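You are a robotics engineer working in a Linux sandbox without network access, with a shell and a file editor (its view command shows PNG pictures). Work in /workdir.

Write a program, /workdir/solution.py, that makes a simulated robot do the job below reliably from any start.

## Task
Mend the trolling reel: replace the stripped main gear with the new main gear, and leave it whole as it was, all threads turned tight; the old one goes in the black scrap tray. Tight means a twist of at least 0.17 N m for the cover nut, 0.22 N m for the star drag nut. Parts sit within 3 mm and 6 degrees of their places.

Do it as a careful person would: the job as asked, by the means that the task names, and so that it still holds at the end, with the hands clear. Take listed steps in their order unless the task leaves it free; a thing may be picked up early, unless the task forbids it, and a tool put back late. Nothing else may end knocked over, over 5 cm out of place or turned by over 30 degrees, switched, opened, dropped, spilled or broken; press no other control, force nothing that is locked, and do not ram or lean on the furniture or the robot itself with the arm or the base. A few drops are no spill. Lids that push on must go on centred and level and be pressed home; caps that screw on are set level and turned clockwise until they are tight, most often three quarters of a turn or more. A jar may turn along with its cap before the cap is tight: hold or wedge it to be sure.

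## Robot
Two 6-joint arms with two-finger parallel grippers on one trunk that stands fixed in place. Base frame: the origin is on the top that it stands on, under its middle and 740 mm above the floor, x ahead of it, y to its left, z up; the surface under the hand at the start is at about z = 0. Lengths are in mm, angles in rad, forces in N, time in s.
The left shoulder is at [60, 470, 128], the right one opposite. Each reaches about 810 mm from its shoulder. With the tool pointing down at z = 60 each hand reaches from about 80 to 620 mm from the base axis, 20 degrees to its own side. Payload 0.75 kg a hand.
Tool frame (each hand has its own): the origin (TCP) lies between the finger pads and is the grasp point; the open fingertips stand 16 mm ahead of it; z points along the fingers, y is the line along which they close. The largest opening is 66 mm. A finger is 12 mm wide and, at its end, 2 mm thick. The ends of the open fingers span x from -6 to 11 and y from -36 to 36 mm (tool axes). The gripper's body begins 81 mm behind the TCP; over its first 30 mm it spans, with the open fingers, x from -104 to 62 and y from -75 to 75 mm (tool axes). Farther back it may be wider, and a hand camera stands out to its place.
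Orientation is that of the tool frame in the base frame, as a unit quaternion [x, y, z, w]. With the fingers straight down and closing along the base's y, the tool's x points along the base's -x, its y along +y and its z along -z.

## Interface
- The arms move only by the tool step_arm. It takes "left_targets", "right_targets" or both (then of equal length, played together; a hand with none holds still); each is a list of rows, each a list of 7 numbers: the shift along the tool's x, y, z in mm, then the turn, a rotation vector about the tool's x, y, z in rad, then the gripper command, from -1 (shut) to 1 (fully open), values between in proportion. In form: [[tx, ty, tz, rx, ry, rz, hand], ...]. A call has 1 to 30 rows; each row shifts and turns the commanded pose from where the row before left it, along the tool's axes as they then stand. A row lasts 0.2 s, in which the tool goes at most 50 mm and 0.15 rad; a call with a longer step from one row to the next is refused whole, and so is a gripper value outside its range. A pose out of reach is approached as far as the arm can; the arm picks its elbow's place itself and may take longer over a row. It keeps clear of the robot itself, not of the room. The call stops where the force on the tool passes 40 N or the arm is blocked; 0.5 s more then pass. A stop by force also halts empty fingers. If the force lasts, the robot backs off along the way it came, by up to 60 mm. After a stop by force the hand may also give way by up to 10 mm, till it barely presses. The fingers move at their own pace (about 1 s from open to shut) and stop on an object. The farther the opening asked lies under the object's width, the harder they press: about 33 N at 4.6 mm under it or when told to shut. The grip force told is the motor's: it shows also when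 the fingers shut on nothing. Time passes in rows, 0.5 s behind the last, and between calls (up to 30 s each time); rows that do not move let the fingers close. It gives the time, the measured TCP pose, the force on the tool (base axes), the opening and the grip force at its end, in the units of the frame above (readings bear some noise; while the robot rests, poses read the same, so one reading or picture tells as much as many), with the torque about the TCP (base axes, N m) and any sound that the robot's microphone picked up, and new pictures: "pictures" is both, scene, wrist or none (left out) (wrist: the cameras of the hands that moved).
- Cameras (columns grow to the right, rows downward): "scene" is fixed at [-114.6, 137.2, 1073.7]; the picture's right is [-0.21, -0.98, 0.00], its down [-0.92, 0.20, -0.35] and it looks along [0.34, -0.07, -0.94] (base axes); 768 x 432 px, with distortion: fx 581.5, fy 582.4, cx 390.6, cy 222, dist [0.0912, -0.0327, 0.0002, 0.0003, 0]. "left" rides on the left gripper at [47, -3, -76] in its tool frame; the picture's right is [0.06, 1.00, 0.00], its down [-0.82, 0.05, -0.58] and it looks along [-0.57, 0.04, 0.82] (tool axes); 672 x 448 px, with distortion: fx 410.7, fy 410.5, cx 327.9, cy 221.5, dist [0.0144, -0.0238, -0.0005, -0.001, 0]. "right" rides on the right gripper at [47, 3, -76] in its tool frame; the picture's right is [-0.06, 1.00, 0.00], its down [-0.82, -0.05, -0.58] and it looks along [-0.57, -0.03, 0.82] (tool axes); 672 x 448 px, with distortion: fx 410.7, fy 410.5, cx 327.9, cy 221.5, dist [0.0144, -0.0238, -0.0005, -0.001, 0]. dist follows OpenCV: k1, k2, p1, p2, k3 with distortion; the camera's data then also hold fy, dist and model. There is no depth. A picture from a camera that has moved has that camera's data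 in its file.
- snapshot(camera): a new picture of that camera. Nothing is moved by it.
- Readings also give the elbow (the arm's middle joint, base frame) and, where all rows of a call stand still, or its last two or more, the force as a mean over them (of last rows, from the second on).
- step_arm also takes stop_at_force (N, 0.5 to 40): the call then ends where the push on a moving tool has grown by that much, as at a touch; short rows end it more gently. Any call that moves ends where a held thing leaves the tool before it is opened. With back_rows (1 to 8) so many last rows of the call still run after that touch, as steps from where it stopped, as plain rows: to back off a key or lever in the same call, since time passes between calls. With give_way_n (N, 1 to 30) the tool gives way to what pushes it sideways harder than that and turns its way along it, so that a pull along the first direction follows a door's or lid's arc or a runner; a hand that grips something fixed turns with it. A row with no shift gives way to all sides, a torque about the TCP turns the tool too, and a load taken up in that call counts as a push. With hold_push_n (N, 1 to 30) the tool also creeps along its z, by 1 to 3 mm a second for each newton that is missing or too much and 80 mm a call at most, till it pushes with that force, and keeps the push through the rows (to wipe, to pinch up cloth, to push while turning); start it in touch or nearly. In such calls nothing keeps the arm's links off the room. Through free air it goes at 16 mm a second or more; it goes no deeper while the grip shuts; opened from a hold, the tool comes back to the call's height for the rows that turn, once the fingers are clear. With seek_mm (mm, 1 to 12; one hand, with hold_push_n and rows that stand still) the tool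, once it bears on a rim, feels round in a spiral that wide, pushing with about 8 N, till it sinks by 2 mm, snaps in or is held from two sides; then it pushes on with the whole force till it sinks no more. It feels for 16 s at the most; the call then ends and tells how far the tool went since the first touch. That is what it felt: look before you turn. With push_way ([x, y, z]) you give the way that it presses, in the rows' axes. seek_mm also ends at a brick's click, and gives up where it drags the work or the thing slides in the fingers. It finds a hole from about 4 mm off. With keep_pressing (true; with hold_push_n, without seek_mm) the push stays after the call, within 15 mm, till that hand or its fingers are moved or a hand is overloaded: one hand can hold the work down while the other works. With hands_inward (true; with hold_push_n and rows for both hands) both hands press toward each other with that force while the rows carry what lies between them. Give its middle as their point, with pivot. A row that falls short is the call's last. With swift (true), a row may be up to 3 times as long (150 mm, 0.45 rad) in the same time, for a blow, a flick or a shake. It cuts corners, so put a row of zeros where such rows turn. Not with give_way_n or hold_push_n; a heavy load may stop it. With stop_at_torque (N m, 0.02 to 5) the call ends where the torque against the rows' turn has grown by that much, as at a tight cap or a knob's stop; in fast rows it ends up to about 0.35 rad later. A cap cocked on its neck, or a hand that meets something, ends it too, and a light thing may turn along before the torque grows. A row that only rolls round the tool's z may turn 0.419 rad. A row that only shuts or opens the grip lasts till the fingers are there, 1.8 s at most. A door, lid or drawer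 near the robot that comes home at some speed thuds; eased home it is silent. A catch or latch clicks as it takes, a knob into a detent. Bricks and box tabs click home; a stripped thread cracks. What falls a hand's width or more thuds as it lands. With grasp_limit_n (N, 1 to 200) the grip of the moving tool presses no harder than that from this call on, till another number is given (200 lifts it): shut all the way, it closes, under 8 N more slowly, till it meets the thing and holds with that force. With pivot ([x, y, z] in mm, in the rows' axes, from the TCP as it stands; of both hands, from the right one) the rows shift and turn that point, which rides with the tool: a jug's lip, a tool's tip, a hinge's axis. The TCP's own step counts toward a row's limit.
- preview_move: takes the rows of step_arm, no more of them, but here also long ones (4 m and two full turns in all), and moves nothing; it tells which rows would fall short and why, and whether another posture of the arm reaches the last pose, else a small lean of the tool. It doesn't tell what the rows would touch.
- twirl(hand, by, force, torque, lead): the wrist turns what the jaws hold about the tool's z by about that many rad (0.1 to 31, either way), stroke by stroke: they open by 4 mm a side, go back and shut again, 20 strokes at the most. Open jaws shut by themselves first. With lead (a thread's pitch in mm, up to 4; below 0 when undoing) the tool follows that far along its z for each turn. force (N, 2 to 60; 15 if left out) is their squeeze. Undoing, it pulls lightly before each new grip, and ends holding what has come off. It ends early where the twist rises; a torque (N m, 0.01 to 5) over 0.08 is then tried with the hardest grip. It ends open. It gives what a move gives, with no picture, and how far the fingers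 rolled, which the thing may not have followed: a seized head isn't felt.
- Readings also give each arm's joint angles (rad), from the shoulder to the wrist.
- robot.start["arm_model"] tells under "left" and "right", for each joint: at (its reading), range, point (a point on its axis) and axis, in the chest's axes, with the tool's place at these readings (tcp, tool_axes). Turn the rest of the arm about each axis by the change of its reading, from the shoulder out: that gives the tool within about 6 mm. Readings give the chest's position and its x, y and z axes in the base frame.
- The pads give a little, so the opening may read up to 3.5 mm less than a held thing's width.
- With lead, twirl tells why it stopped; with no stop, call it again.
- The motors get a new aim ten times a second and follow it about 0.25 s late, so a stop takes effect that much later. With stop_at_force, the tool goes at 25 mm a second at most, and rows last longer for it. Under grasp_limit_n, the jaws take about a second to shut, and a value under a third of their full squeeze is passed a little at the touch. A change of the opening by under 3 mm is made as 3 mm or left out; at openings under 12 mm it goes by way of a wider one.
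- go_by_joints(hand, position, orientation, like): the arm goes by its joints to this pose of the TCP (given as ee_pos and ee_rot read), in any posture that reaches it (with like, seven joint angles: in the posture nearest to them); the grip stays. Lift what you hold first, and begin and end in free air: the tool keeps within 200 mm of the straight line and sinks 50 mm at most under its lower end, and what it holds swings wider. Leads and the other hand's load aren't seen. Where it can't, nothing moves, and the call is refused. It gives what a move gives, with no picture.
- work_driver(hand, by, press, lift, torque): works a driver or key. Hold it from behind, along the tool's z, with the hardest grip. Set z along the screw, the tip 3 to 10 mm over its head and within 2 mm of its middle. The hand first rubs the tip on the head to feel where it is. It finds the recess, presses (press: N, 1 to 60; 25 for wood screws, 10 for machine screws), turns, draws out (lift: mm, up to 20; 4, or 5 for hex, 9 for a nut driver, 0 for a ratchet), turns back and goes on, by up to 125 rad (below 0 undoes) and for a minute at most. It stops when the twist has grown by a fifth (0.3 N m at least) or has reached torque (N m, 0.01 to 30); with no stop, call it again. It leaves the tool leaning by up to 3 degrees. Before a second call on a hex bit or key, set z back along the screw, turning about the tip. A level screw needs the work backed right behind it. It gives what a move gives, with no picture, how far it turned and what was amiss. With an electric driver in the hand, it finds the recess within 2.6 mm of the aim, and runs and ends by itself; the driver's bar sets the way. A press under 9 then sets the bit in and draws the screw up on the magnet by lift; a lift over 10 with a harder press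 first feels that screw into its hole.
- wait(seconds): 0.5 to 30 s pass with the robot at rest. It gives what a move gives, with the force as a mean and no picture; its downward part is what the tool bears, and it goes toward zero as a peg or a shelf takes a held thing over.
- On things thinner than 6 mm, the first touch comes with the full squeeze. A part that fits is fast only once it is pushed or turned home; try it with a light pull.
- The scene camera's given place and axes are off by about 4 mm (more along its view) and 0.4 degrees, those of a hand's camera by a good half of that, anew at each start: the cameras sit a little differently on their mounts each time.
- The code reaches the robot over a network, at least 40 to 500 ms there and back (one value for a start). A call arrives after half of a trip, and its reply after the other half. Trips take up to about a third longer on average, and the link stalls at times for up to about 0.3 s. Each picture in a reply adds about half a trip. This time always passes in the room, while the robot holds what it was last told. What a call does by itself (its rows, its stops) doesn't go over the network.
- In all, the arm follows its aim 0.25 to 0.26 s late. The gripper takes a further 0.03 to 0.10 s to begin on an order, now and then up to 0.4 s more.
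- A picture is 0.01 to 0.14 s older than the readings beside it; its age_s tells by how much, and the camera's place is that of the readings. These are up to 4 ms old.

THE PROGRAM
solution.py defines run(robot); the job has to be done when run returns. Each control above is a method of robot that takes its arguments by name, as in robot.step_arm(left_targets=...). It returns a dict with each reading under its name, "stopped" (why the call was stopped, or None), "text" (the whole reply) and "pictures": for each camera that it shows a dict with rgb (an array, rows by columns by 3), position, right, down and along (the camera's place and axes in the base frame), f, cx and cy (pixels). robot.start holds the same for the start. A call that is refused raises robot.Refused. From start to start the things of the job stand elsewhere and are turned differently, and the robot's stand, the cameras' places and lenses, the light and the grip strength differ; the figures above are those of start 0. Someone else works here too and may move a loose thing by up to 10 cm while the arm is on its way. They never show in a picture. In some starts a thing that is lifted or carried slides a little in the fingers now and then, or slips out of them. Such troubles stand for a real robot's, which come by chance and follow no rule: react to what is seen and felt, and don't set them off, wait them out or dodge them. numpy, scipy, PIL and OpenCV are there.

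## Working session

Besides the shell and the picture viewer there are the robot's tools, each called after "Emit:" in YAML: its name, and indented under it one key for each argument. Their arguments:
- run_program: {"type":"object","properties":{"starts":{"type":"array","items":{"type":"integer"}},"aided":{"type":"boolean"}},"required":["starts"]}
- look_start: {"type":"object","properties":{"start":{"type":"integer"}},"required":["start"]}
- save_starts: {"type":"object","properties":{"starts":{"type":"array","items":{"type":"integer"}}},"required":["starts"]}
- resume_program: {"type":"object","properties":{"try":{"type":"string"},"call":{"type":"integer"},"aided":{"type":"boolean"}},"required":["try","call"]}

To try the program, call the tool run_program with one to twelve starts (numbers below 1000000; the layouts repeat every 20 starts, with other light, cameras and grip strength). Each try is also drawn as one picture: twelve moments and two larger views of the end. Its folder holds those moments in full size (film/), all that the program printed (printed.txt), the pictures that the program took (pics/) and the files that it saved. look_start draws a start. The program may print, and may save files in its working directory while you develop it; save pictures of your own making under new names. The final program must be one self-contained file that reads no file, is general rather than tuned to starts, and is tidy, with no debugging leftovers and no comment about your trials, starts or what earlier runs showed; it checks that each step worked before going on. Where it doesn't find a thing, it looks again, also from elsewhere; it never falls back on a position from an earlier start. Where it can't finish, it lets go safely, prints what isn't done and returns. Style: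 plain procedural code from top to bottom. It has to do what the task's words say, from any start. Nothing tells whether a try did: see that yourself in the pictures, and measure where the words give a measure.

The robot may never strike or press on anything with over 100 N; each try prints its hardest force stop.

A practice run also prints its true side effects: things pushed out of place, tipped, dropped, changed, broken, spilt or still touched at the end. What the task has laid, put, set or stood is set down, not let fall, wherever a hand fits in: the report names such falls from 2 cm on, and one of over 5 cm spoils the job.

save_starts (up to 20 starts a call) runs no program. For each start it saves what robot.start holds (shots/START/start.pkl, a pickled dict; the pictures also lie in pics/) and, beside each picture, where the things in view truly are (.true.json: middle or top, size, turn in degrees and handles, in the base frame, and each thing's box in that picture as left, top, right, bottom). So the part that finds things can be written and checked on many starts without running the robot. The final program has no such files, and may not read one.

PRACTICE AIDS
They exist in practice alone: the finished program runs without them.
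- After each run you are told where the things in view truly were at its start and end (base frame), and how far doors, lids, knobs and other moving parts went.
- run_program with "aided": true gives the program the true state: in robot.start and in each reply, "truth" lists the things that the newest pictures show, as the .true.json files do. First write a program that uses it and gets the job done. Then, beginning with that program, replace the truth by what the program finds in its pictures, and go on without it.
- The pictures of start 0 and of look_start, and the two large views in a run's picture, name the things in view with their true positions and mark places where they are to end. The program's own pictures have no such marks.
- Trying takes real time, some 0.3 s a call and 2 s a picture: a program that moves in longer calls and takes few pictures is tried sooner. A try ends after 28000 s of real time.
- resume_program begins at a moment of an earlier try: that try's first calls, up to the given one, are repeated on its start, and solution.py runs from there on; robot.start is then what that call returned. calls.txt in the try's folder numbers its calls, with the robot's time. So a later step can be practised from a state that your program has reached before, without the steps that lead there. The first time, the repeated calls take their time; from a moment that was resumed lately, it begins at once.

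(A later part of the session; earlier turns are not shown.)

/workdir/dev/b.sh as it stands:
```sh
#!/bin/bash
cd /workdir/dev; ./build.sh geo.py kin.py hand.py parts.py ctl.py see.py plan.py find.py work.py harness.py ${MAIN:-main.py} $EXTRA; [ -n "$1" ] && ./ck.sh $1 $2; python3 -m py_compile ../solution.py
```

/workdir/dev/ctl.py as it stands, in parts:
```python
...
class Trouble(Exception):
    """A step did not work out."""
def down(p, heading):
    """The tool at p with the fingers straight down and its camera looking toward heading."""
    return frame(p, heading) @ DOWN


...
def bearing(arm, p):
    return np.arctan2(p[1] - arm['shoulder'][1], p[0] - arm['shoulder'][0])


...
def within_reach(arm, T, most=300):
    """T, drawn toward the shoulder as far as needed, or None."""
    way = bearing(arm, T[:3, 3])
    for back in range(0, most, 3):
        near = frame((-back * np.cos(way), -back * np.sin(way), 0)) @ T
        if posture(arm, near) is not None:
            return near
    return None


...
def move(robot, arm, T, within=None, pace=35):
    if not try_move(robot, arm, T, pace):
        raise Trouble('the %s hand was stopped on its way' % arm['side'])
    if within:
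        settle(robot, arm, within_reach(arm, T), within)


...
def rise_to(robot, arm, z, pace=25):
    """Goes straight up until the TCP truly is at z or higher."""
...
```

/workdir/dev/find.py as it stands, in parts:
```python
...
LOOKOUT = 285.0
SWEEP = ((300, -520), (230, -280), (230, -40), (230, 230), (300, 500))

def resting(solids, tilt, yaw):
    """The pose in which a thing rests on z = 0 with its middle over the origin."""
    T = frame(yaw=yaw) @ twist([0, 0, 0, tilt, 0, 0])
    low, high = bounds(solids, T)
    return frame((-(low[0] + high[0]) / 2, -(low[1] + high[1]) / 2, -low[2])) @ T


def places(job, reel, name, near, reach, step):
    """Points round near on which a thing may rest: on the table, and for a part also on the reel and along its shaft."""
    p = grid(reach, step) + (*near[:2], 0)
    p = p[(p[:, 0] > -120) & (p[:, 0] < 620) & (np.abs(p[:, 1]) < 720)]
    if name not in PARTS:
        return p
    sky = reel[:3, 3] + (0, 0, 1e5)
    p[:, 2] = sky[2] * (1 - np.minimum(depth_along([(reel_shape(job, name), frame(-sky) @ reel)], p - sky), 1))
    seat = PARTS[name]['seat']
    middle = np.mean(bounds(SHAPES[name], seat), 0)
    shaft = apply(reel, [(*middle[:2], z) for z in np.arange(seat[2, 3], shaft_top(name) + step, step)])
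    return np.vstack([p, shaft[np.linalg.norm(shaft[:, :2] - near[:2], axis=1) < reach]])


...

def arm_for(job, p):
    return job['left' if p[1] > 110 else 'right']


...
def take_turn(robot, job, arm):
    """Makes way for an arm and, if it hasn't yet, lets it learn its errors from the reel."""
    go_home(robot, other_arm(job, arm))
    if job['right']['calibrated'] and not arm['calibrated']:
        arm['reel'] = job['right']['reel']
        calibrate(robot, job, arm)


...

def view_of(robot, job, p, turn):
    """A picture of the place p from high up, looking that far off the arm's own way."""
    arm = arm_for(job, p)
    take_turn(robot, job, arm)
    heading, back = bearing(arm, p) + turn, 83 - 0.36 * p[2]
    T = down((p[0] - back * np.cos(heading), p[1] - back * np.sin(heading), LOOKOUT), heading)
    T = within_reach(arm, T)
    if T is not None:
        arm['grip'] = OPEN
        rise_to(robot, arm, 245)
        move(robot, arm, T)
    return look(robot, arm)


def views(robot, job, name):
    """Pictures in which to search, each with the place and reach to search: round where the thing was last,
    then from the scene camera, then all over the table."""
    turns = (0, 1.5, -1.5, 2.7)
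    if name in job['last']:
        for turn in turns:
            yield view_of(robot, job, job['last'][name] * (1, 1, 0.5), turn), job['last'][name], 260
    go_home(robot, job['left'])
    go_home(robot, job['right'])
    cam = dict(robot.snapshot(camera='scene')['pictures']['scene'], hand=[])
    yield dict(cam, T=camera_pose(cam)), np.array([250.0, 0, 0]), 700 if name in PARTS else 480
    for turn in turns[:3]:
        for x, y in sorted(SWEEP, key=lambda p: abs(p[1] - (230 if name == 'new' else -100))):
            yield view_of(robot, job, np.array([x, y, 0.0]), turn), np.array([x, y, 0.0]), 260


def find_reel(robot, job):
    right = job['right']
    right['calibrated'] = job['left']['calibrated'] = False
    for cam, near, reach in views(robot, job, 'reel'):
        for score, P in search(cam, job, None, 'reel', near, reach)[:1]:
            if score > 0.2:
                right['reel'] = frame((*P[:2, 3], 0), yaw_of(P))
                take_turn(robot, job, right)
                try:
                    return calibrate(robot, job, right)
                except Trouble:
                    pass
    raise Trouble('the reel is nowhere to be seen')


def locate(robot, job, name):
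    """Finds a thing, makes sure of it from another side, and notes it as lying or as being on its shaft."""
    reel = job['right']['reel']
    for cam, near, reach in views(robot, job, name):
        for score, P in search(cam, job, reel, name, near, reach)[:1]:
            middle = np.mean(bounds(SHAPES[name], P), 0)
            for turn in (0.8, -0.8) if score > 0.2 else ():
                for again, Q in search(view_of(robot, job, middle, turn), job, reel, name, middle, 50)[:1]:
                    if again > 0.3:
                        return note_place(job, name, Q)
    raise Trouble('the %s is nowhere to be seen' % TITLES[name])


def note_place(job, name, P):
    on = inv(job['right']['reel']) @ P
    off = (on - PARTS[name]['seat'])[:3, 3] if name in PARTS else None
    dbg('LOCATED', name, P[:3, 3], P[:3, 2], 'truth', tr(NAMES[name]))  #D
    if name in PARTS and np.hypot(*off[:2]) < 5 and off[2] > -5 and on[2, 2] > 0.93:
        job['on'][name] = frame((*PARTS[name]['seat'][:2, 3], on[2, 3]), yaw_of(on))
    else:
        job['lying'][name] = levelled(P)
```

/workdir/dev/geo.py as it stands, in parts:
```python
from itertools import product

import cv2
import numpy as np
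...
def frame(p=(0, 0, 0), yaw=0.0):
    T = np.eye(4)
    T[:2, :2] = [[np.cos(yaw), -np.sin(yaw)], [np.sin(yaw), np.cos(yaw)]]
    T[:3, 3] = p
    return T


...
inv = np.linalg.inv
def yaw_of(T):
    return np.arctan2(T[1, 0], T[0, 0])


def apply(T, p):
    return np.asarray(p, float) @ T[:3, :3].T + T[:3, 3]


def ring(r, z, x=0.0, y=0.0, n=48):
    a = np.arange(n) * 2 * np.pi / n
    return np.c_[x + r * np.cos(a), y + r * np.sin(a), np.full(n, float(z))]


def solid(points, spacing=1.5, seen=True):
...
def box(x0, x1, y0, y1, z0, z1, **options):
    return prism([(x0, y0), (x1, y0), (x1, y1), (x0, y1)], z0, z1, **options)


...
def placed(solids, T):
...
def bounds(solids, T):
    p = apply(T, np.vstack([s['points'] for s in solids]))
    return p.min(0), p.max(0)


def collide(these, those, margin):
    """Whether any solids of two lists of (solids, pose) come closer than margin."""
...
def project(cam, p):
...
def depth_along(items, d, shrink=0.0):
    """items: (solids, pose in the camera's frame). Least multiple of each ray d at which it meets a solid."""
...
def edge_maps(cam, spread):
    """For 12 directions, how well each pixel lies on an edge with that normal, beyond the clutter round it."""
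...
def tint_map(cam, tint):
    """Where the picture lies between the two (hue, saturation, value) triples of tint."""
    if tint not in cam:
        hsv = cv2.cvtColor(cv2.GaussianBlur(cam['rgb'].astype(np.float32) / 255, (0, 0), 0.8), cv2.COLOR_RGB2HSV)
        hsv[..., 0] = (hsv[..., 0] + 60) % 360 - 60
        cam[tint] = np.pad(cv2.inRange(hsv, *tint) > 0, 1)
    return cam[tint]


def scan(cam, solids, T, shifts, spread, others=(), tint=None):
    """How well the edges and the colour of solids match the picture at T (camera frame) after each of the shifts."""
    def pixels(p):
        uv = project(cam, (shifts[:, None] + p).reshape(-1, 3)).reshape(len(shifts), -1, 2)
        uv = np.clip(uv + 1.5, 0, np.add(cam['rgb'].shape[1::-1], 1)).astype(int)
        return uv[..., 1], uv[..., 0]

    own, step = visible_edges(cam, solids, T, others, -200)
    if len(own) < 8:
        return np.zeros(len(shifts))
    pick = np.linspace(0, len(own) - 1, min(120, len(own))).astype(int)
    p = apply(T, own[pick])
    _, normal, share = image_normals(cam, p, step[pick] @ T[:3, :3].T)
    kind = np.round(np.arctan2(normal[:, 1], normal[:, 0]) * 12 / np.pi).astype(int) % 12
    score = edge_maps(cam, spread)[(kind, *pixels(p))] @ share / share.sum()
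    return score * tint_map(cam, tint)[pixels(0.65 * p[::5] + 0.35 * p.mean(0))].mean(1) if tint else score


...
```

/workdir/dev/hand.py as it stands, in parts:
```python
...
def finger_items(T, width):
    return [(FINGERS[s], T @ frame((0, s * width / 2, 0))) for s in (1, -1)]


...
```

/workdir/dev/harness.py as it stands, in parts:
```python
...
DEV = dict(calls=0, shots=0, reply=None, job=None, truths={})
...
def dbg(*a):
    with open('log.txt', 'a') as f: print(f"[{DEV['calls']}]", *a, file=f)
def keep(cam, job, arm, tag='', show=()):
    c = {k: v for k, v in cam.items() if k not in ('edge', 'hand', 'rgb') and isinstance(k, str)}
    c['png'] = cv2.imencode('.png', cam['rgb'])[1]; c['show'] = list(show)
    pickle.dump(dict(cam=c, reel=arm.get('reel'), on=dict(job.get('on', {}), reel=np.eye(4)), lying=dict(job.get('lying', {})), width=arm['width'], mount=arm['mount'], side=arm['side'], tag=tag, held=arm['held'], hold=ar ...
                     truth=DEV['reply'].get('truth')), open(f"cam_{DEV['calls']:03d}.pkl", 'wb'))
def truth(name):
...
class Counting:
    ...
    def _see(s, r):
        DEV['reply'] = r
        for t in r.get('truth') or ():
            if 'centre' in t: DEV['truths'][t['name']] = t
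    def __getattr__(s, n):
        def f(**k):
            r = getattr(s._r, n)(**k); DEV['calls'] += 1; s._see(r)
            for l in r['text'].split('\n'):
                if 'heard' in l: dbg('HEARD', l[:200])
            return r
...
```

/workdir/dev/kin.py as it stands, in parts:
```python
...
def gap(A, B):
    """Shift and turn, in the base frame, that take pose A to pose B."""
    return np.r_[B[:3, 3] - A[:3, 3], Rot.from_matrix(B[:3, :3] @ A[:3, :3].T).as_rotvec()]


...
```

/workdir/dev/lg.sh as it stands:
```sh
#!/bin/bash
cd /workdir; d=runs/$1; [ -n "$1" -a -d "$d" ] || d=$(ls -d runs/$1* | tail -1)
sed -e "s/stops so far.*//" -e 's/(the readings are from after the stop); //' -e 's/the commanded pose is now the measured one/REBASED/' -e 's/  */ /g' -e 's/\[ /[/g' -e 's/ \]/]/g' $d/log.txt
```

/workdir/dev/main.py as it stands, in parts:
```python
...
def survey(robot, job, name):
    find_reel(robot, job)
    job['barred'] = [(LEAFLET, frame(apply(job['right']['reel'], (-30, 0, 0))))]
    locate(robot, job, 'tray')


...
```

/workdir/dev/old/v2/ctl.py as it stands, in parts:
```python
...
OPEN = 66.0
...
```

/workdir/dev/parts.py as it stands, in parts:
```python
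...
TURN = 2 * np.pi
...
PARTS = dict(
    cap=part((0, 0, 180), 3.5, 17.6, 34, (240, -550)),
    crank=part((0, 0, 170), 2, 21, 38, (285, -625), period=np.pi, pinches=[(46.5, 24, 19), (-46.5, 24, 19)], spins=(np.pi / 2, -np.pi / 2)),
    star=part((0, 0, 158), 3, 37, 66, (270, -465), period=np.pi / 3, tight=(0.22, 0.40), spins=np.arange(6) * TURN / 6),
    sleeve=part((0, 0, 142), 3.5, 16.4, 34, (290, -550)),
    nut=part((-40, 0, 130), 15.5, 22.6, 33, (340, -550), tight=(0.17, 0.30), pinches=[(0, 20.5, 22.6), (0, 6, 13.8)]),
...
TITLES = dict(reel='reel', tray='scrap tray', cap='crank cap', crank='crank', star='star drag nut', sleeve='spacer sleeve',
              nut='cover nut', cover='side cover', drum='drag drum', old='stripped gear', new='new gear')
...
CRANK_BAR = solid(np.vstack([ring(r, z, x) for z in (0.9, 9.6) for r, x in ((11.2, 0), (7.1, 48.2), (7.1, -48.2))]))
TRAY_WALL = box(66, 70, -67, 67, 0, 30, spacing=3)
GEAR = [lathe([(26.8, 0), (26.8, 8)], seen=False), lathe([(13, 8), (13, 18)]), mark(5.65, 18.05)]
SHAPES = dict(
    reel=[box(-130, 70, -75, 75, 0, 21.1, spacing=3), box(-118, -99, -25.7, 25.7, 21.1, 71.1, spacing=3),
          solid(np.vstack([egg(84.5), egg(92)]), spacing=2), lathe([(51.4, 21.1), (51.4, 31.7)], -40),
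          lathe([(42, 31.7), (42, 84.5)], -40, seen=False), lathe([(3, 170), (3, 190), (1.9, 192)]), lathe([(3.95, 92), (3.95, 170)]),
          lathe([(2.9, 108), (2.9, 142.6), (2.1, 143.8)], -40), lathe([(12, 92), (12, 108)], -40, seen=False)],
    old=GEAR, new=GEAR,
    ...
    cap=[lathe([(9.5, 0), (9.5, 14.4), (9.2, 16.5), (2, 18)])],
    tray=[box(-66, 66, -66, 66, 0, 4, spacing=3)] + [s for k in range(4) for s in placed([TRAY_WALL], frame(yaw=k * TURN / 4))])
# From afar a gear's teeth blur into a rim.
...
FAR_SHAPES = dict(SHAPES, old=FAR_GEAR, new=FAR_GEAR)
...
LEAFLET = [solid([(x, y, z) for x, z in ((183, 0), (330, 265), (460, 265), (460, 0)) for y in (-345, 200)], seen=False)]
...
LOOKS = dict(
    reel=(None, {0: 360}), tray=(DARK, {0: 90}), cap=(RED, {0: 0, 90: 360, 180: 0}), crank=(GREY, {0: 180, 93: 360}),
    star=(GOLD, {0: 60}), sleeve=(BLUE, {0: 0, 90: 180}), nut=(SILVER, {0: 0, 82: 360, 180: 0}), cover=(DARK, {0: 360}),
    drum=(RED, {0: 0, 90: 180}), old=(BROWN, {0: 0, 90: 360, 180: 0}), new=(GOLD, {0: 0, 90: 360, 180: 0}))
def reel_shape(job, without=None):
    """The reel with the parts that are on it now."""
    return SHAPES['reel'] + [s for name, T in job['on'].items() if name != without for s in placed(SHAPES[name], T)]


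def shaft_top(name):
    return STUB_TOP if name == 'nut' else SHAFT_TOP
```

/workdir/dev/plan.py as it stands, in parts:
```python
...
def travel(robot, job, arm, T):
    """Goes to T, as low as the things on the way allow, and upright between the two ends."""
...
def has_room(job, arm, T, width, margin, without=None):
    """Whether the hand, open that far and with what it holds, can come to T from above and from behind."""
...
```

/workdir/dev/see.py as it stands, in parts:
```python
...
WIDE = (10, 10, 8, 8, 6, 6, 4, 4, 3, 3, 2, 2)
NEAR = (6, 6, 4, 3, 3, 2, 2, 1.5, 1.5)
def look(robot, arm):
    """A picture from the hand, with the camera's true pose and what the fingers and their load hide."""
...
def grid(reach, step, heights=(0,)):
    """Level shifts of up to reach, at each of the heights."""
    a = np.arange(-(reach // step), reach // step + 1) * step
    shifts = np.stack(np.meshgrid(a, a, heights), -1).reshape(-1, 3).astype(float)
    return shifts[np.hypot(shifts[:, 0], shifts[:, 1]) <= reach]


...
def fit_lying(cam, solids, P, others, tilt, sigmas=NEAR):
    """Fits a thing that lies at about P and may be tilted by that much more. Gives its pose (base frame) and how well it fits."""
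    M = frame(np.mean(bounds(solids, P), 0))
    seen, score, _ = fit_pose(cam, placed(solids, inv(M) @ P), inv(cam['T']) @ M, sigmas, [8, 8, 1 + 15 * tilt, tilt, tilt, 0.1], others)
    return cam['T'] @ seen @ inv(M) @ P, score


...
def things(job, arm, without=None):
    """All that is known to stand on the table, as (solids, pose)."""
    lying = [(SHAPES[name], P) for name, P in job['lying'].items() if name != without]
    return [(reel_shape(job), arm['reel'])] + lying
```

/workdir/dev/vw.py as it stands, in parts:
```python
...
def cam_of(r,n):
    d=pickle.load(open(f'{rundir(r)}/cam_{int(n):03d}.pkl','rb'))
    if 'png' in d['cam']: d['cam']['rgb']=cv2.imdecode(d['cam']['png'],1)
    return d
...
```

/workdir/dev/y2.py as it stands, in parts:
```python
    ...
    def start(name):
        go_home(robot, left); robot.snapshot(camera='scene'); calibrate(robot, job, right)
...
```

```bash
cd /workdir/dev; export OMP_NUM_THREADS=1; python3 - <<'E'
import re
def sub(f,a,b,n=1):
    s=open(f).read(); assert s.count(a)>=1,(f,a); open(f,'w').write(s.replace(a,b) if n==0 else s.replace(a,b,n))
sub('parts.py',"TRAY_WALL = box(66, 70, -67, 67, 0, 30, spacing=3)\n","""TRAY_WALL = box(66, 70, -67, 67, 0, 30, seen=False)
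TRAY_OUTLINE = solid(np.vstack([ring(8, z, sx * half, sy * half, 12) for half, z in ((58, 0), (61, 30)) for sx in (1, -1) for sy in (1, -1)]), 3)
""")
sub('parts.py',"tray=[box(-66, 66, -66, 66, 0, 4, spacing=3)] + [s for k in range(4) for s in placed([TRAY_WALL], frame(yaw=k * TURN / 4))])",
"""tray=[dict(TRAY_OUTLINE, planes=None), box(-66, 66, -66, 66, 0, 4, seen=False)]
    + [s for k in range(4) for s in placed([TRAY_WALL], frame(yaw=k * TURN / 4))])""")
sub('geo.py','''    """Where the picture lies between the two (hue, saturation, value) triples of tint."""''','''    """1 where the picture lies between the two (hue, saturation, value) triples of tint, a half where glare hides the colour."""''')
sub('geo.py',"cam[tint] = np.pad(cv2.inRange(hsv, *tint) > 0, 1)","cam[tint] = np.pad(np.maximum(cv2.inRange(hsv, *tint) > 0, 0.5 * (cam['rgb'][..., :2].min(2) > 240)), 1)")
sub('geo.py',"""    score = edge_maps(cam, spread)[(kind, *pixels(p))] @ share / share.sum()
""","""    share = share / (np.bincount(kind, share)[kind] + share.sum() / 12)  # so that one long straight edge doesn't decide
    score = edge_maps(cam, spread)[(kind, *pixels(p))] @ share / share.sum()
""")
sub('ctl.py','''    """T, drawn toward the shoulder as far as needed, or None."""
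    way = bearing(arm, T[:3, 3])
''','''    """T, drawn toward the shoulder or pushed away from it as far as needed, or None."""
    way = bearing(arm, T[:3, 3]) + np.pi * (np.linalg.norm((T[:3, 3] - arm['shoulder'])[:2]) < 230)
''')
s=open('find.py').read()
a=s.index('def places('); b=s.index('def arm_for(')
s=s[:a]+'''def places(known, name, near, reach, step):
    """Points round near on which a thing may rest: on the table, and for a part also on the known things and along its shaft."""
    p = grid(reach, step) + (*near[:2], 0)
    p = p[(p[:, 0] > -120) & (p[:, 0] < 620) & (np.abs(p[:, 1]) < 720)]
    if name not in PARTS:
        return p
    sky = np.array([*near[:2], 1e5])
    p[:, 2] = sky[2] * (1 - np.minimum(depth_along([(solids, frame(-sky) @ T) for solids, T in known], p - sky), 1))
    seat = PARTS[name]['seat']
    middle = np.mean(bounds(SHAPES[name], seat), 0)
    shaft = apply(known[0][1], [(*middle[:2], z) for z in np.arange(seat[2, 3], shaft_top(name) + step, step)])
    return np.vstack([p, shaft[np.linalg.norm(shaft[:, :2] - near[:2], axis=1) < reach]])


def search(cam, job, name, near, reach):
    """Looks over a picture for a thing within reach of near. Gives (score, pose) of what may be it, the best first."""
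    solids, (tint, rests), view = reel_shape(job) if name == 'reel' else FAR_SHAPES[name], LOOKS[name], inv(cam['T'])
    known = [] if name == 'reel' else things(job, job['right'])
    others = cam['hand'] + [(shape, view @ T) for shape, T in known]
    size, pixel = np.ptp(bounds(solids, frame()), axis=0), np.linalg.norm(cam['T'][:3, 3] - (*near[:2], 0)) / cam['f']
    spread = int(np.clip(size.max() / pixel / 30, 3, 8))
    step = spread * pixel
    spots = places(known, name, near, reach, step)
    p = apply(view, spots + (0, 0, size.min() / 2))
    uv = project(cam, p)
    shown = (p[:, 2] > 50) & (uv > 0).all(1) & (uv < cam['rgb'].shape[1::-1]).all(1)
    spots = spots[shown][depth_along(others, p[shown]) > 1 - size.min() / p[shown, 2]]
    cells = np.unique(spots // (24 * step), axis=0, return_inverse=True)[1].ravel()
    rough = []
    for tilt, period in rests.items():
        for yaw in np.arange(0, np.radians(period) + 1e-3, min(4 * step / size.max(), 0.4)):
            R = resting(solids, np.radians(tilt), yaw)
            for at in (spots[cells == cell] for cell in set(cells)):
                scores = scan(cam, solids, view @ frame(at.mean(0)) @ R, (at - at.mean(0)) @ view[:3, :3].T, spread, tint=tint)
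                rough.append((scores.max(), frame(at[scores.argmax()]) @ R))
    found, tried = [], []
    for _, P in sorted(rough, key=lambda f: -f[0]):
        if len(tried) < 12 and all(np.linalg.norm(gap(P, Q) * (1, 1, 1, 40, 40, 40)) > 12 for Q in tried):
            tried.append(P)
            P, fit = fit_lying(cam, solids, P, others, 0.06 if name in PARTS else 0.005, WIDE if spread > 4 else NEAR)
            if not collide([(solids, P)], known[1:] if name in PARTS else [], -4):
                found.append((fit * scan(cam, solids, view @ P, np.zeros((1, 3)), 2, others, tint)[0], P))
    found.sort(key=lambda f: -f[0])
    dbg('search', name, *['%.2f %s %d;' % (s, P[:3, 3].round(), np.degrees(np.arccos(min(1, P[2, 2])))) for s, P in found[:3]], 'cpu', round(time.process_time()))  #D
    keep(cam, job, job['right'], 'search ' + name, [(name, view @ P) for _, P in found[:1]], near=near, reach=reach)  #D
    return found


'''+s[b:]
s=s.replace("search(cam, job, None, 'reel', near, reach)","search(cam, job, 'reel', near, reach)")
a=s.index('def locate('); b=s.index('def note_place(')
s=s[:a]+'''def locate(robot, job, name):
    """Finds a thing, makes sure of it from another side, and notes it as lying or as being on its shaft."""
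    for cam, near, reach in views(robot, job, name):
        for score, P in search(cam, job, name, near, reach)[:1]:
            middle = np.mean(bounds(SHAPES[name], P), 0)
            for turn in (0.8, -0.8) if score > 0.2 else ():
                for again, Q in search(view_of(robot, job, middle, turn), job, name, middle, 50)[:1]:
                    if again > 0.3:
                        return note_place(job, name, Q)
    raise Trouble('the %s is nowhere to be seen' % TITLES[name])


'''+s[b:]
open('find.py','w').write(s)
sub('harness.py',"def keep(cam, job, arm, tag='', show=()):","def keep(cam, job, arm, tag='', show=(), **more):")
sub('harness.py',"    c['png'] =","    c['hand_n'] = len(cam['hand']); c['side'] = next((s for s in ('left', 'right') if s in job and len(cam['hand']) and np.allclose(cam['hand'][0][1], finger_items(inv(job[s]['mount']), job[s]['width'])[0][1])), None)\n    if c['side']: arm = dict(job[c['side']], reel=arm['reel'])\n    c['png'] =")
sub('harness.py',"truth=DEV['reply'].get('truth'))","truth=DEV['reply'].get('truth'), truths=DEV['truths'], **more)")
sub('harness.py',"""            r = getattr(s._r, n)(**k); DEV['calls'] += 1; s._see(r)
""","""            r = sabotage(s, k) if n == 'step_arm' and SABOTAGE else None
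            if r is None: r = getattr(s._r, n)(**k); DEV['calls'] += 1
            s._see(r)
""")
open('harness.py','a').write('''SABOTAGE = 0
def sabotage(s, k):
    job = DEV['job']
    if not job: return None
    rng = DEV.setdefault('rng', np.random.default_rng(int(abs(s.start['right_ee_pos'][0] * 10 + s.start['left_ee_pos'][2] * 1000 + SALT))))
    side = 'left' if 'left_targets' in k else 'right'
    name, rows = job[side]['held'], k[side + '_targets']
    key = (name, job.get('done', 0))
    if name is None: return None
    plan = DEV.setdefault('plan', {})
    if key not in plan: plan[key] = int(rng.integers(*ROWS)) if rng.random() < SABOTAGE and name in VICTIMS else -1
    if plan[key] < 0 or len(k) > 1: return None
    if plan[key] > len(rows): plan[key] -= len(rows); return None
    n, plan[key] = max(plan[key], 1), -1
    wide = min(1.0, 2 * (job[side]['width'] + 16) / OPEN - 1)
    extra = (rows[n:n + 2] + [[0.0] * 7] * 2)[:2]
    rows = rows[:n][-24:] if n <= 24 else None
    if rows is None: return None
    r = s._r.step_arm(**{side + '_targets': rows + [list(e[:6]) + [wide] for e in extra] + [[0.0] * 6 + [wide]] * 2}); DEV['calls'] += 1
    dbg('SABOTAGE', name, r[side + '_ee_pos'])
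    return dict(r, stopped='the held thing left the tool')
SALT, ROWS, VICTIMS = 0, (6, 40), list(PARTS)
''')
E
cat > sab.py <<'E'
SABOTAGE = 0.5
E
EXTRA=sab.py ./b.sh; cat > t2.py <<'E'
from vw import *
import find, time, builtins
from find import *
find.dbg=lambda *a:None; find.keep=lambda *a,**k:None; find.time=time
def load_search(r,n):
    d=cam_of(r,n); c=d['cam']; c['hand']=finger_items(inv(d['mount']),d['width']) if c['rgb'].shape[1]<700 else []
    job=dict(on={k:v for k,v in d['on'].items() if k!='reel'},lying=d['lying'],right=dict(reel=d['reel']))
    return d,c,job
if __name__=='__main__':
  for r,n,name,near,reach in [('029_start3',n,'crank',(167,-36,0),260) for n in (76,78,80,82)]+[('029_start3',84,'crank',(103,-239,0),260),('029_start3',129,'crank',(134,-174,0),260),('029_start3',131,'crank',(245,-134,0),50)]+[('029_start3',n,'new',(145,268,0),50) for n in (724,726,728,731,742)]+[('029_start0',n,'tray',(200,-280,0),150) for n in (15,17,502,504)]+[('029_start0',1219,'crank',(286,-629,0),260),('029_start0',637,'new',(250,0,0),700),('029_start3',713,'new',(250,0,0),700),('029_start3',562,'nut',(164,50,0),260)]:
    d,c,job=load_search(r,n)
    if 'tray' in job['lying']: job['lying']['tray']=frame((*job['lying']['tray'][:2,3],0),yaw_of(job['lying']['tray']))
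    t=time.process_time(); f=search(c,job,name,np.array(near,float),reach)
    print(r,n,name,*['%.2f %s %d;' % (s, P[:3, 3].round(), np.degrees(np.arccos(min(1, P[2, 2])))) for s, P in f[:3]],round(time.process_time()-t,1))
E
python3 t2.py
```

```text
029_start3 76 crank 0.24 [94. 70. 12.] 92; 0.19 [95. 88. 11.] 91; 0.14 [34. 61. 14.] 100; 6.3
029_start3 78 crank 0.22 [-16. -71.  13.] 94; 0.18 [-15.  42.  11.] 91; 0.18 [ 5. 52. 13.] 94; 5.3
029_start3 80 crank 0.21 [89. 32. 15.] 91; 0.20 [ 246. -137.    9.] 85; 0.20 [86. 73. 16.] 100; 10.3
029_start3 82 crank 0.22 [ 82. -52.  11.] 90; 0.19 [123. -52.  13.] 95; 0.17 [65. -9.  0.] 0; 6.7
029_start3 84 crank 0.37 [ 243. -133.   12.] 94; 0.20 [  95. -248.   17.] 102; 0.19 [ 240. -138.   13.] 97; 6.7
029_start3 129 crank 0.29 [ 245. -134.   13.] 96; 0.18 [ 49. -11.  13.] 95; 0.15 [61. -9. 11.] 90; 7.2
029_start3 131 crank 0.41 [ 243. -130.   17.] 106; 0.18 [ 239. -135.   16.] 100; 0.18 [ 246. -127.   12.] 96; 1.1
029_start3 724 new 0.27 [148. 269.   6.] 3; 0.27 [157. 251.  29.] 99; 0.26 [157. 250.  29.] 99; 0.7
029_start3 726 new 0.18 [148. 273.  20.] 172; 0.14 [147. 269.   3.] 3; 0.09 [154. 279.  27.] 91; 0.8
029_start3 728 new 0.24 [147. 267.   2.] 4; 0.12 [147. 269.  19.] 178; 0.10 [148. 261.  26.] 78; 0.8
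029_start3 731 new 0.20 [148. 273.  21.] 172; 0.14 [147. 269.   4.] 2; 0.08 [153. 280.  27.] 93; 0.8
029_start3 742 new 0.41 [146. 267.  10.] 2; 0.37 [146. 265.  23.] 172; 0.18 [146. 268.  27.] 97; 0.8
029_start0 15 tray 0.52 [ 202. -276.    0.] 0; 0.52 [ 202. -276.   -0.] 0; 0.39 [ 201. -269.    0.] 0; 0.6
029_start0 17 tray 0.50 [ 204. -284.   -3.] 0; 0.49 [ 204. -284.   -3.] 0; 0.20 [ 202. -288.    0.] 0; 1.1
029_start0 502 tray 0.32 [ 203. -285.   -1.] 0; 0.31 [ 203. -285.   -1.] 0; 0.29 [ 204. -285.   -1.] 0; 1.0
029_start0 504 tray 0.52 [ 203. -284.   -3.] 0; 0.51 [ 203. -284.   -3.] 0; 0.50 [ 203. -284.   -3.] 0; 1.0
029_start0 1219 crank 0.54 [ 284. -630.   11.] 90; 0.22 [ 290. -627.   11.] 92; 0.22 [ 285. -625.   10.] 90; 5.2
029_start0 637 new 0.62 [215. 208.  18.] 178; 0.60 [219. 209.   0.] 2; 0.24 [219. 207.  28.] 94; 4.4
029_start3 713 new 0.42 [145. 268.  18.] 179; 0.35 [152. 280.   1.] 0; 0.34 [147. 270.  17.] 178; 3.3
029_start3 562 nut 0.42 [167.  52. 132.] 2; 0.18 [166.  50. 169.] 177; 0.16 [394.  59.   0.] 5; 2.6
```

```bash
cd /workdir/dev; export OMP_NUM_THREADS=1; python3 - <<'E'
s=open('find.py').read()
a=s.index('def view_of('); b=s.index('def views(')
s=s[:a]+'''def view_of(robot, job, p, turn, lowest=LOOKOUT):
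    """A picture of the place p, looking that far off the arm's own way, from as low down to lowest as there is room."""
    arm = arm_for(job, p)
    take_turn(robot, job, arm)
    arm['grip'] = OPEN
    for z in (*np.arange(p[2] + lowest, 245, 40), LOOKOUT):
        T = within_reach(arm, frame((*p[:2], z), bearing(arm, p) + turn) @ down((47 - 0.36 * (z + 76 - p[2]), 0, 0), 0))
        if T is not None and z == LOOKOUT:
            rise_to(robot, arm, 245)
            move(robot, arm, T)
        elif T is not None and has_room(job, arm, T, OPEN, 30):
            travel(robot, job, arm, T)
            break
    return look(robot, arm)


'''+s[b:]
a=s.index('def locate('); b=s.index('def note_place(')
s=s[:a]+'''def locate(robot, job, name):
    """Finds a thing, makes sure of it from close by, and notes it as lying or as being on its shaft."""
    hints, checked, found = [], [], []
    for cam, near, reach in views(robot, job, name):
        hints += [(score, np.mean(bounds(SHAPES[name], P), 0)) for score, P in search(cam, job, name, near, reach) if score > 0.17]
        hints = [hint for hint in hints if all(np.linalg.norm(hint[1] - p) > 30 for p in checked)]
        if hints:
            checked.append(max(hints, key=first)[1])
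            for turn in (0.8, -0.8, 0):
                cam = view_of(robot, job, checked[-1], turn, max(100, 1.4 * np.ptp(bounds(SHAPES[name], frame()), axis=0).max()))
                found += search(cam, job, name, checked[-1], 50)
                if any(score > 0.36 for score, _ in found):
                    return note_place(job, name, max(found, key=first)[1])
    if any(score > 0.22 for score, _ in found):
        return note_place(job, name, max(found, key=first)[1])
    raise Trouble('the %s is nowhere to be seen' % TITLES[name])


'''+s[b:]
s=s.replace("sorted(rough, key=lambda f: -f[0])","sorted(rough, key=first, reverse=True)").replace("found.sort(key=lambda f: -f[0])","found.sort(key=first, reverse=True)")
s=s.replace("SWEEP = (","first = itemgetter(0)\nSWEEP = (")
open('find.py','w').write(s)
s=open('geo.py').read().replace("from itertools import product\n","from itertools import product\nfrom operator import itemgetter\n"); open('geo.py','w').write(s)
s=open('main.py').read().replace("""    job['barred'] = [(LEAFLET""","""    job['barred'] = [(LEAFLET"""); open('main.py','w').write(s)
E
EXTRA=sab.py ./b.sh
```

```text
(no output)
```

Emit:
run_program:
  starts: [5,6,7,8]
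  aided: true

```text
start 5: the program ran to its end; ended at 392 s after 160 calls; force stops 0; side effects: troll cap on the floor; picture: runs/030_start5/film.png
truly, at the start (base frame, mm): trolling reel middle [161.0, -65.0, 96.0], turned -100.0 degrees; new main gear middle [217.0, 237.0, 13.0], turned -110.0 degrees; side cover middle [160.0, -67.0, 117.0], turned -100.0 degrees; reel crank middle [155.0, -94.0, 187.0], turned -100.0 degrees; cover nut middle [162.0, -55.0, 142.0], turned -100.0 degrees; star drag nut middle [155.0, -94.0, 164.0], turned -100.0 degrees; crank cap middle [155.0, -94.0, 189.0], turned -100.0 degrees; black scrap tray top [189.0, -280.0, 4.0], turned -86.0 degrees; decoy motor middle [530.0, 340.0, 27.0], turned 102.0 degrees; black scrap tray middle [189.0, -280.0, 15.0], turned -86.0 degrees; white spares tray middle [217.0, 237.0, 8.0], turned -110.0 degrees
truly, at the end (base frame, mm): trolling reel middle [160.0, -67.0, 96.0], turned -101.0 degrees; new main gear middle [217.0, 237.0, 13.0], turned -110.0 degrees; side cover middle [160.0, -69.0, 117.0], turned -101.0 degrees; reel crank middle [155.0, -96.0, 187.0], turned -101.0 degrees; cover nut middle [162.0, -57.0, 142.0], turned -101.0 degrees; star drag nut middle [155.0, -96.0, 164.0], turned -101.0 degrees; black scrap tray top [189.0, -280.0, 4.0], turned -86.0 degrees; black scrap tray middle [189.0, -280.0, 15.0], turned -86.0 degrees; white spares tray middle [217.0, 237.0, 8.0], turned -110.0 degrees; decoy motor middle [530.0, 340.0, 27.0], turned 102.0 degrees
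Mishap: the crank cap has slipped from the fingers.
Mishap: the hand has no room to take the crank cap.
Mishap: the hand has no room to take the crank cap.
Mishap: the hand has no room to take the crank cap.
Mishap: the hand has no room to take the crank cap.
Not done: take off the crank cap; take off the crank; take off the star drag nut; take off the spacer sleeve; take off the cover nut; take off the side cover; take off the drag drum; put the stripped gear in the scrap tray; fit the new gear; fit the drag drum; fit the side cover; fit the cover nut; fit the spacer sleeve; fit the star drag nut; fit the crank; fit the crank cap.

start 6: the program ran to its end; ended at 2477 s after 1070 calls; force stops 0; side effects: none; picture: runs/030_start6/film.png
truly, at the start (base frame, mm): trolling reel middle [171.0, 22.0, 96.0], turned -102.0 degrees; new main gear middle [145.0, 278.0, 13.0], turned -69.0 degrees; side cover middle [171.0, 20.0, 117.0], turned -102.0 degrees; reel crank middle [165.0, -8.0, 187.0], turned -102.0 degrees; cover nut middle [173.0, 31.0, 142.0], turned -102.0 degrees; star drag nut middle [165.0, -8.0, 164.0], turned -102.0 degrees; crank cap middle [165.0, -8.0, 189.0], turned -102.0 degrees; black scrap tray top [167.0, -231.0, 4.0], turned -93.0 degrees; gear change leaflet middle [447.0, -93.0, 133.0], turned -95.0 degrees; black scrap tray middle [167.0, -231.0, 15.0], turned -93.0 degrees; white spares tray middle [145.0, 278.0, 8.0], turned -69.0 degrees
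truly, at the end (base frame, mm): trolling reel middle [171.0, 21.0, 96.0], turned -102.0 degrees; new main gear middle [145.0, 278.0, 13.0], turned -69.0 degrees; side cover middle [171.0, 20.0, 117.0], turned -103.0 degrees; spacer sleeve middle [290.0, -546.0, 8.0], turned 161.0 degrees; reel crank middle [283.0, -619.0, 18.0], turned 145.0 degrees; cover nut middle [341.0, -545.0, 13.0], turned -50.0 degrees; star drag nut middle [268.0, -462.0, 6.0], turned -178.0 degrees; crank cap middle [225.0, -577.0, 9.0], turned 100.0 degrees; black scrap tray top [167.0, -231.0, 4.0], turned -93.0 degrees; decoy motor middle [480.0, 390.0, 27.0], turned 102.0 degrees; white spares tray middle [145.0, 278.0, 8.0], turned -69.0 degrees; black scrap tray middle [167.0, -231.0, 15.0], turned -93.0 degrees
Mishap: the crank cap has slipped from the fingers.
Mishap: the crank cap does not come to rest on the table.
Mishap: the side cover has slipped from the fingers.
Mishap: the reel is nowhere to be seen.
Mishap: the reel is nowhere to be seen.
Mishap: the reel is nowhere to be seen.
Mishap: the reel is nowhere to be seen.
Not done: take off the side cover; take off the drag drum; put the stripped gear in the scrap tray; fit the new gear; fit the drag drum; fit the side cover; fit the cover nut; fit the spacer sleeve; fit the star drag nut; fit the crank; fit the crank cap.

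start 7: the program ran to its end; ended at 145 s after 74 calls; force stops 0; side effects: none; picture: runs/030_start7/film.png
truly, at the start (base frame, mm): trolling reel middle [174.0, 7.0, 96.0], turned -75.0 degrees; new main gear middle [141.0, 279.0, 13.0], turned -59.0 degrees; side cover middle [175.0, 5.0, 117.0], turned -75.0 degrees; spacer sleeve middle [182.0, -22.0, 150.0], turned -75.0 degrees; reel crank middle [182.0, -22.0, 187.0], turned -75.0 degrees; cover nut middle [171.0, 17.0, 142.0], turned -75.0 degrees; star drag nut middle [182.0, -22.0, 164.0], turned -75.0 degrees; crank cap middle [182.0, -22.0, 189.0], turned -75.0 degrees; black scrap tray top [143.0, -233.0, 4.0], turned -89.0 degrees; gear change leaflet middle [468.0, -102.0, 133.0], turned -93.0 degrees; black scrap tray middle [143.0, -233.0, 15.0], turned -89.0 degrees; decoy motor middle [480.0, 390.0, 27.0], turned 102.0 degrees; white spares tray middle [141.0, 279.0, 8.0], turned -59.0 degrees
truly, at the end (base frame, mm): trolling reel middle [174.0, 7.0, 96.0], turned -75.0 degrees; new main gear middle [141.0, 279.0, 13.0], turned -59.0 degrees; side cover middle [175.0, 5.0, 117.0], turned -75.0 degrees; spacer sleeve middle [182.0, -22.0, 150.0], turned -75.0 degrees; reel crank middle [182.0, -22.0, 187.0], turned -75.0 degrees; cover nut middle [171.0, 17.0, 142.0], turned -75.0 degrees; star drag nut middle [182.0, -22.0, 164.0], turned -75.0 degrees; crank cap middle [182.0, -22.0, 189.0], turned -75.0 degrees; black scrap tray top [143.0, -233.0, 4.0], turned -89.0 degrees; decoy motor middle [480.0, 390.0, 27.0], turned 102.0 degrees; black scrap tray middle [143.0, -233.0, 15.0], turned -89.0 degrees; white spares tray middle [141.0, 279.0, 8.0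], turned -59.0 degrees
Mishap: the right hand was stopped on its way.
Mishap: the right hand was stopped on its way.
Mishap: the right hand was stopped on its way.
Mishap: the right hand was stopped on its way.
Mishap: the right hand was stopped on its way.
Not done: find the reel and the scrap tray; take off the crank cap; take off the crank; take off the star drag nut; take off the spacer sleeve; take off the cover nut; take off the side cover; take off the drag drum; put the stripped gear in the scrap tray; fit the new gear; fit the drag drum; fit the side cover; fit the cover nut; fit the spacer sleeve; fit the star drag nut; fit the crank; fit the crank cap.
The hands could not be drawn back: the right hand was stopped on its way.

start 8: the program ran to its end; ended at 173 s after 93 calls; force stops 0; side effects: none; picture: runs/030_start8/film.png
truly, at the start (base frame, mm): trolling reel middle [191.0, -63.0, 96.0], turned -98.0 degrees; new main gear middle [195.0, 238.0, 13.0], turned -94.0 degrees; side cover middle [191.0, -65.0, 117.0], turned -98.0 degrees; reel crank middle [187.0, -93.0, 187.0], turned -98.0 degrees; cover nut middle [192.0, -53.0, 142.0], turned -98.0 degrees; star drag nut middle [187.0, -93.0, 164.0], turned -98.0 degrees; crank cap middle [187.0, -93.0, 189.0], turned -98.0 degrees; black scrap tray top [185.0, -270.0, 4.0], turned -90.0 degrees; black scrap tray middle [185.0, -270.0, 15.0], turned -90.0 degrees; decoy motor middle [530.0, 340.0, 27.0], turned 102.0 degrees; white spares tray middle [195.0, 238.0, 8.0], turned -94.0 degrees; gear change leaflet middle [504.0, -87.0, 133.0], turned -92.0 degrees
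truly, at the end (base frame, mm): trolling reel middle [190.0, -65.0, 96.0], turned -98.0 degrees; new main gear middle [195.0, 238.0, 13.0], turned -94.0 degrees; side cover middle [190.0, -67.0, 117.0], turned -98.0 degrees; reel crank middle [186.0, -95.0, 187.0], turned -98.0 degrees; cover nut middle [192.0, -55.0, 142.0], turned -98.0 degrees; star drag nut middle [186.0, -95.0, 164.0], turned -98.0 degrees; crank cap middle [236.0, -391.0, 10.0], turned -178.0 degrees; black scrap tray top [185.0, -270.0, 4.0], turned -90.0 degrees; black scrap tray middle [185.0, -270.0, 15.0], turned -90.0 degrees; decoy motor middle [530.0, 340.0, 27.0], turned 102.0 degrees; white spares tray middle [195.0, 238.0, 8.0], turned -94.0 degrees; gear change leaflet middle [504.0, -87.0, 133.0], turned -92.0 degrees
Mishap: the crank cap has slipped from the fingers.
Mishap: the right hand was stopped on its way.
Mishap: the right hand has met something.
Mishap: it found no way there; nothing moved.
Mishap: it found no way there; nothing moved.
Not done: take off the crank cap; take off the crank; take off the star drag nut; take off the spacer sleeve; take off the cover nut; take off the side cover; take off the drag drum; put the stripped gear in the scrap tray; fit the new gear; fit the drag drum; fit the side cover; fit the cover nut; fit the spacer sleeve; fit the star drag nut; fit the crank; fit the crank cap.
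The hands could not be drawn back: it found no way there; nothing moved.
```

```bash
cd /workdir/dev; for s in 7 8 5; do echo "--- $s"; ./lg.sh 030_start$s | grep -E "search|LOCATED|TROUBLE|GRIP|SABOT|STOP|part " | cut -c1-290 | head -16; done
```

```text
--- 7
[3] search reel 0.38 [182. -22. -2.] 0; 0.38 [181. -21. -2.] 0; 0.38 [181. -21. -2.] 0; cpu 40
[15] search tray 0.27 [55. -441. 0.] 0; 0.26 [136. -226. -0.] 0; 0.26 [136. -227. -0.] 0; cpu 43
[17] search tray 0.21 [12. -463. 0.] 0; 0.17 [101. -453. 1.] 0; 0.15 [101. -453. 1.] 0; cpu 44
[21] search tray 0.14 [71. -445. 0.] 0; 0.12 [70. -442. 0.] 0; 0.11 [85. -476. 0.] 0; cpu 44
[22] search tray 0.15 [71. -445. -0.] 0; 0.14 [70. -444. -0.] 0; 0.11 [104. -436. 1.] 0; cpu 45
[24] STOP pad [-61.4 -481.8 236.5] z [-0.2 0.9] lag [-40.6 -50.1 -3.8 -0.8 0.1 -47.9] w 66.0 F [-2.3 -0.6 3.2] [-0.05 0.09 0.03] roll 1.42 right hand out of reach, approached as far as the arm can: row 10 (row 10: joint 1 at its end (1 is at the shoulder); short by 5.0 mm and 0.052 rad)
[24] TROUBLE the right hand was stopped on its way [-62.09 -478.48 254.22]
[34] STOP pad [65.8 -469.6 249.3] z [-0.2 -0.5] lag [-123.5 -7.2 -12. 0.8 0.5 -88.] w 66.0 F [-0.7 -1.7 -3.2] [-0.04 0.18 -0.07] roll 0.17 right hand out of reach, approached as far as the arm can: row 19 (row 19: joint 1, 5 at its end (1 is at the shoulder); short by 4.0 mm and 0.035 rad)
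[34] TROUBLE the right hand was stopped on its way [62.21 -470.16 267.03]
[44] STOP pad [78.6 -467.8 249.1] z [-1.1 -1.1] lag [-11.2 -0.1 1. -0. -0.2 -7.8] w 66.0 F [-1.1 -1.7 -3.4] [-0.05 0.14 0.] roll -0.11 right hand out of reach, approached as far as the arm can: row 2 (row 2: joint 5 at its end (1 is at the shoulder); short by 11.0 mm and 0.122 rad)
[44] TROUBLE the right hand was stopped on its way [75.46 -468.65 266.89]
[54] STOP pad [81.4 -467.6 248.9] z [-2.1 -1.2] lag [-0.6 0.1 0.6 -0.1 -0. -0.4] w 66.0 F [-0.9 0.4 1.5] [-0.04 0.12 -0.03] roll -0.16 right hand out of reach, approached as far as the arm can: row 1 (row 1: joint 5 at its end (1 is at the shoulder); short by 12.0 mm and 0.105 rad)
[54] TROUBLE the right hand was stopped on its way [78.56 -468.45 266.79]
[64] STOP pad [83.5 -467. 247.9] z [-2.9 -1.6] lag [-0.4 -0.8 0.9 0.1 0. -0.8] w 66.0 F [-0.7 0.4 3.3] [0.05 -0.01 -0.01] roll -0.14 right hand out of reach, approached as far as the arm can: row 1 (row 1: joint 5 at its end (1 is at the shoulder); short by 11.0 mm and 0.105 rad)
[64] TROUBLE the right hand was stopped on its way [80.91 -467.75 265.78]
[74] STOP pad [86.1 -466.1 246.8] z [-3.7 -1.8] lag [-0.8 -0.7 0.8 0.1 0. -0.8] w 66.0 F [0.5 -0.1 2.9] [0.09 -0.09 -0.05] roll -0.15 right hand out of reach, approached as far as the arm can: row 1 (row 1: joint 5 at its end (1 is at the shoulder); short by 11.0 mm and 0.105 rad)
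--- 8
[3] search reel 0.43 [183. -84. -1.] 0; 0.41 [183. -84. -1.] 0; 0.41 [183. -84. -1.] 0; cpu 46
[15] search tray 0.51 [176. -258. -0.] 0; 0.50 [176. -258. -0.] 0; 0.43 [175. -246. 0.] 0; cpu 49
[17] search tray 0.39 [174. -268. -2.] 0; 0.39 [174. -268. -2.] 0; 0.16 [177. -259. -1.] 0; cpu 49
[17] LOCATED tray [174.06 -268.34 -1.64] [-0. 0. 1.] truth ([185.0, -270.0, 15.0], -90.0, 0)
[32] SABOTAGE cap [246.2, -519.8, 106.8]
[32] STOP pad [234.1 -510.4 90.6] z [0.1 0.6] lag [-39. 273.3 151.1 4.4 -0.9 -0.8] w 33.5 F [0.2 0.3 2.1] [0.04 0.14 -0.01] roll 0.16 heard: thud
[32] TROUBLE the crank cap has slipped from the fingers [237.42 -512.03 108.32]
[48] search cap 0.00 [152. -720. 0.] 0; 0.00 [158. -701. -0.] 0; 0.00 [179. -637. 0.] 0; cpu 53
[50] search cap 0.56 [223. -377. 10.] 91; 0.55 [224. -394. 9.] 87; 0.47 [224. -384. 0.] 1; cpu 55
[52] search cap 0.49 [227. -380. 9.] 92; 0.48 [226. -380. 9.] 92; 0.48 [228. -397. 9.] 87; cpu 56
[52] LOCATED cap [226.66 -380.37 9.1] [0.07 -1. -0.04] truth ([236.0, -391.0, 10.0], -178.0, 90)
[52] GRIP right cap False lean -32.0 34.0
[56] part cap 0.79 [-1.01 1.33 0.76 0.03 0.05 0.05] [225.65 -379.04 9.86]
[57] STOP pad [226.9 -398.8 29.6] z [-1.8 30.8] lag [3.2 -16. 22.2 0. -0.2 0.] w 33.5 F [-0.1 -0.9 4.] [0.1 0.17 0.11] roll 0.81 right hand out of reach, approached as far as the arm can: row 3 (row 3: the arm would meet the robot's body; short by 4.0 mm and 0.0 rad)
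[57] TROUBLE the right hand was stopped on its way [227.63 -411.47 42.56]
[69] GRIP right cap False lean -32.0 34.0
--- 5
[3] search reel 0.41 [158. -95. -1.] 0; 0.40 [158. -95. -1.] 0; 0.39 [158. -95. -0.] 0; cpu 44
[15] search tray 0.52 [188. -278. -0.] 0; 0.52 [188. -278. 0.] 0; 0.50 [188. -278. 0.] 0; cpu 47
[17] search tray 0.43 [185. -281. -1.] 0; 0.43 [185. -281. -1.] 0; 0.43 [185. -282. -1.] 0; cpu 47
[17] LOCATED tray [184.69 -281.22 -1.29] [0. 0. 1.] truth ([189.0, -280.0, 15.0], -86.0, 0)
[31] SABOTAGE cap [148.9, -86.6, 241.6]
[31] STOP pad [1.8 -1.8 223.9] z [0.4 -0.5] lag [0.2 1.9 4.8 1.1 -0.1 0.2] w 33.5 F [-1.5 -6.8 -4.3] [0.17 -0.05 -0.02] roll -0.04 heard: thud
[31] TROUBLE the crank cap has slipped from the fingers [151.28 -93.67 241.17]
[46] search cap 0.01 [113. -50. 138.] 88; 0.01 [422. -81. 9.] 89; 0.01 [406. -82. 10.] 89; cpu 51
[48] search cap 0.08 [154. -115. 187.] 92; 0.05 [151. -132. 187.] 89; 0.05 [151. -132. 187.] 92; cpu 53
[50] search cap 0.00 [123. -60. 139.] 89; 0.00 [139. -66. 139.] 88; 0.00 [123. -33. 146.] 177; cpu 55
[53] search cap 0.00 [165. -98. 151.] 89; 0.00 [170. -116. 151.] 91; 0.00 [170. -104. 179.] 86; cpu 57
[56] search cap 0.11 [422. 100. 9.] 90; 0.06 [497. 10. 10.] 90; 0.05 [460. 48. 10.] 90; cpu 60
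[58] search cap 0.10 [422. -165. 9.] 90; 0.09 [422. -130. 10.] 90; 0.08 [162. -110. 193.] 81; cpu 62
[60] search cap 0.14 [465. -235. 10.] 89; 0.07 [464. -235. 9.] 90; 0.07 [451. -224. 9.] 89; cpu 64
[74] search cap 0.02 [155. 200. 10.] 89; 0.01 [282. 262. 10.] 91; 0.01 [139. 205. 9.] 89; cpu 68
[77] search cap 0.03 [414. -276. 10.] 89; 0.03 [406. -279. 18.] 178; 0.02 [406. -271. 10.] 90; cpu 70
```

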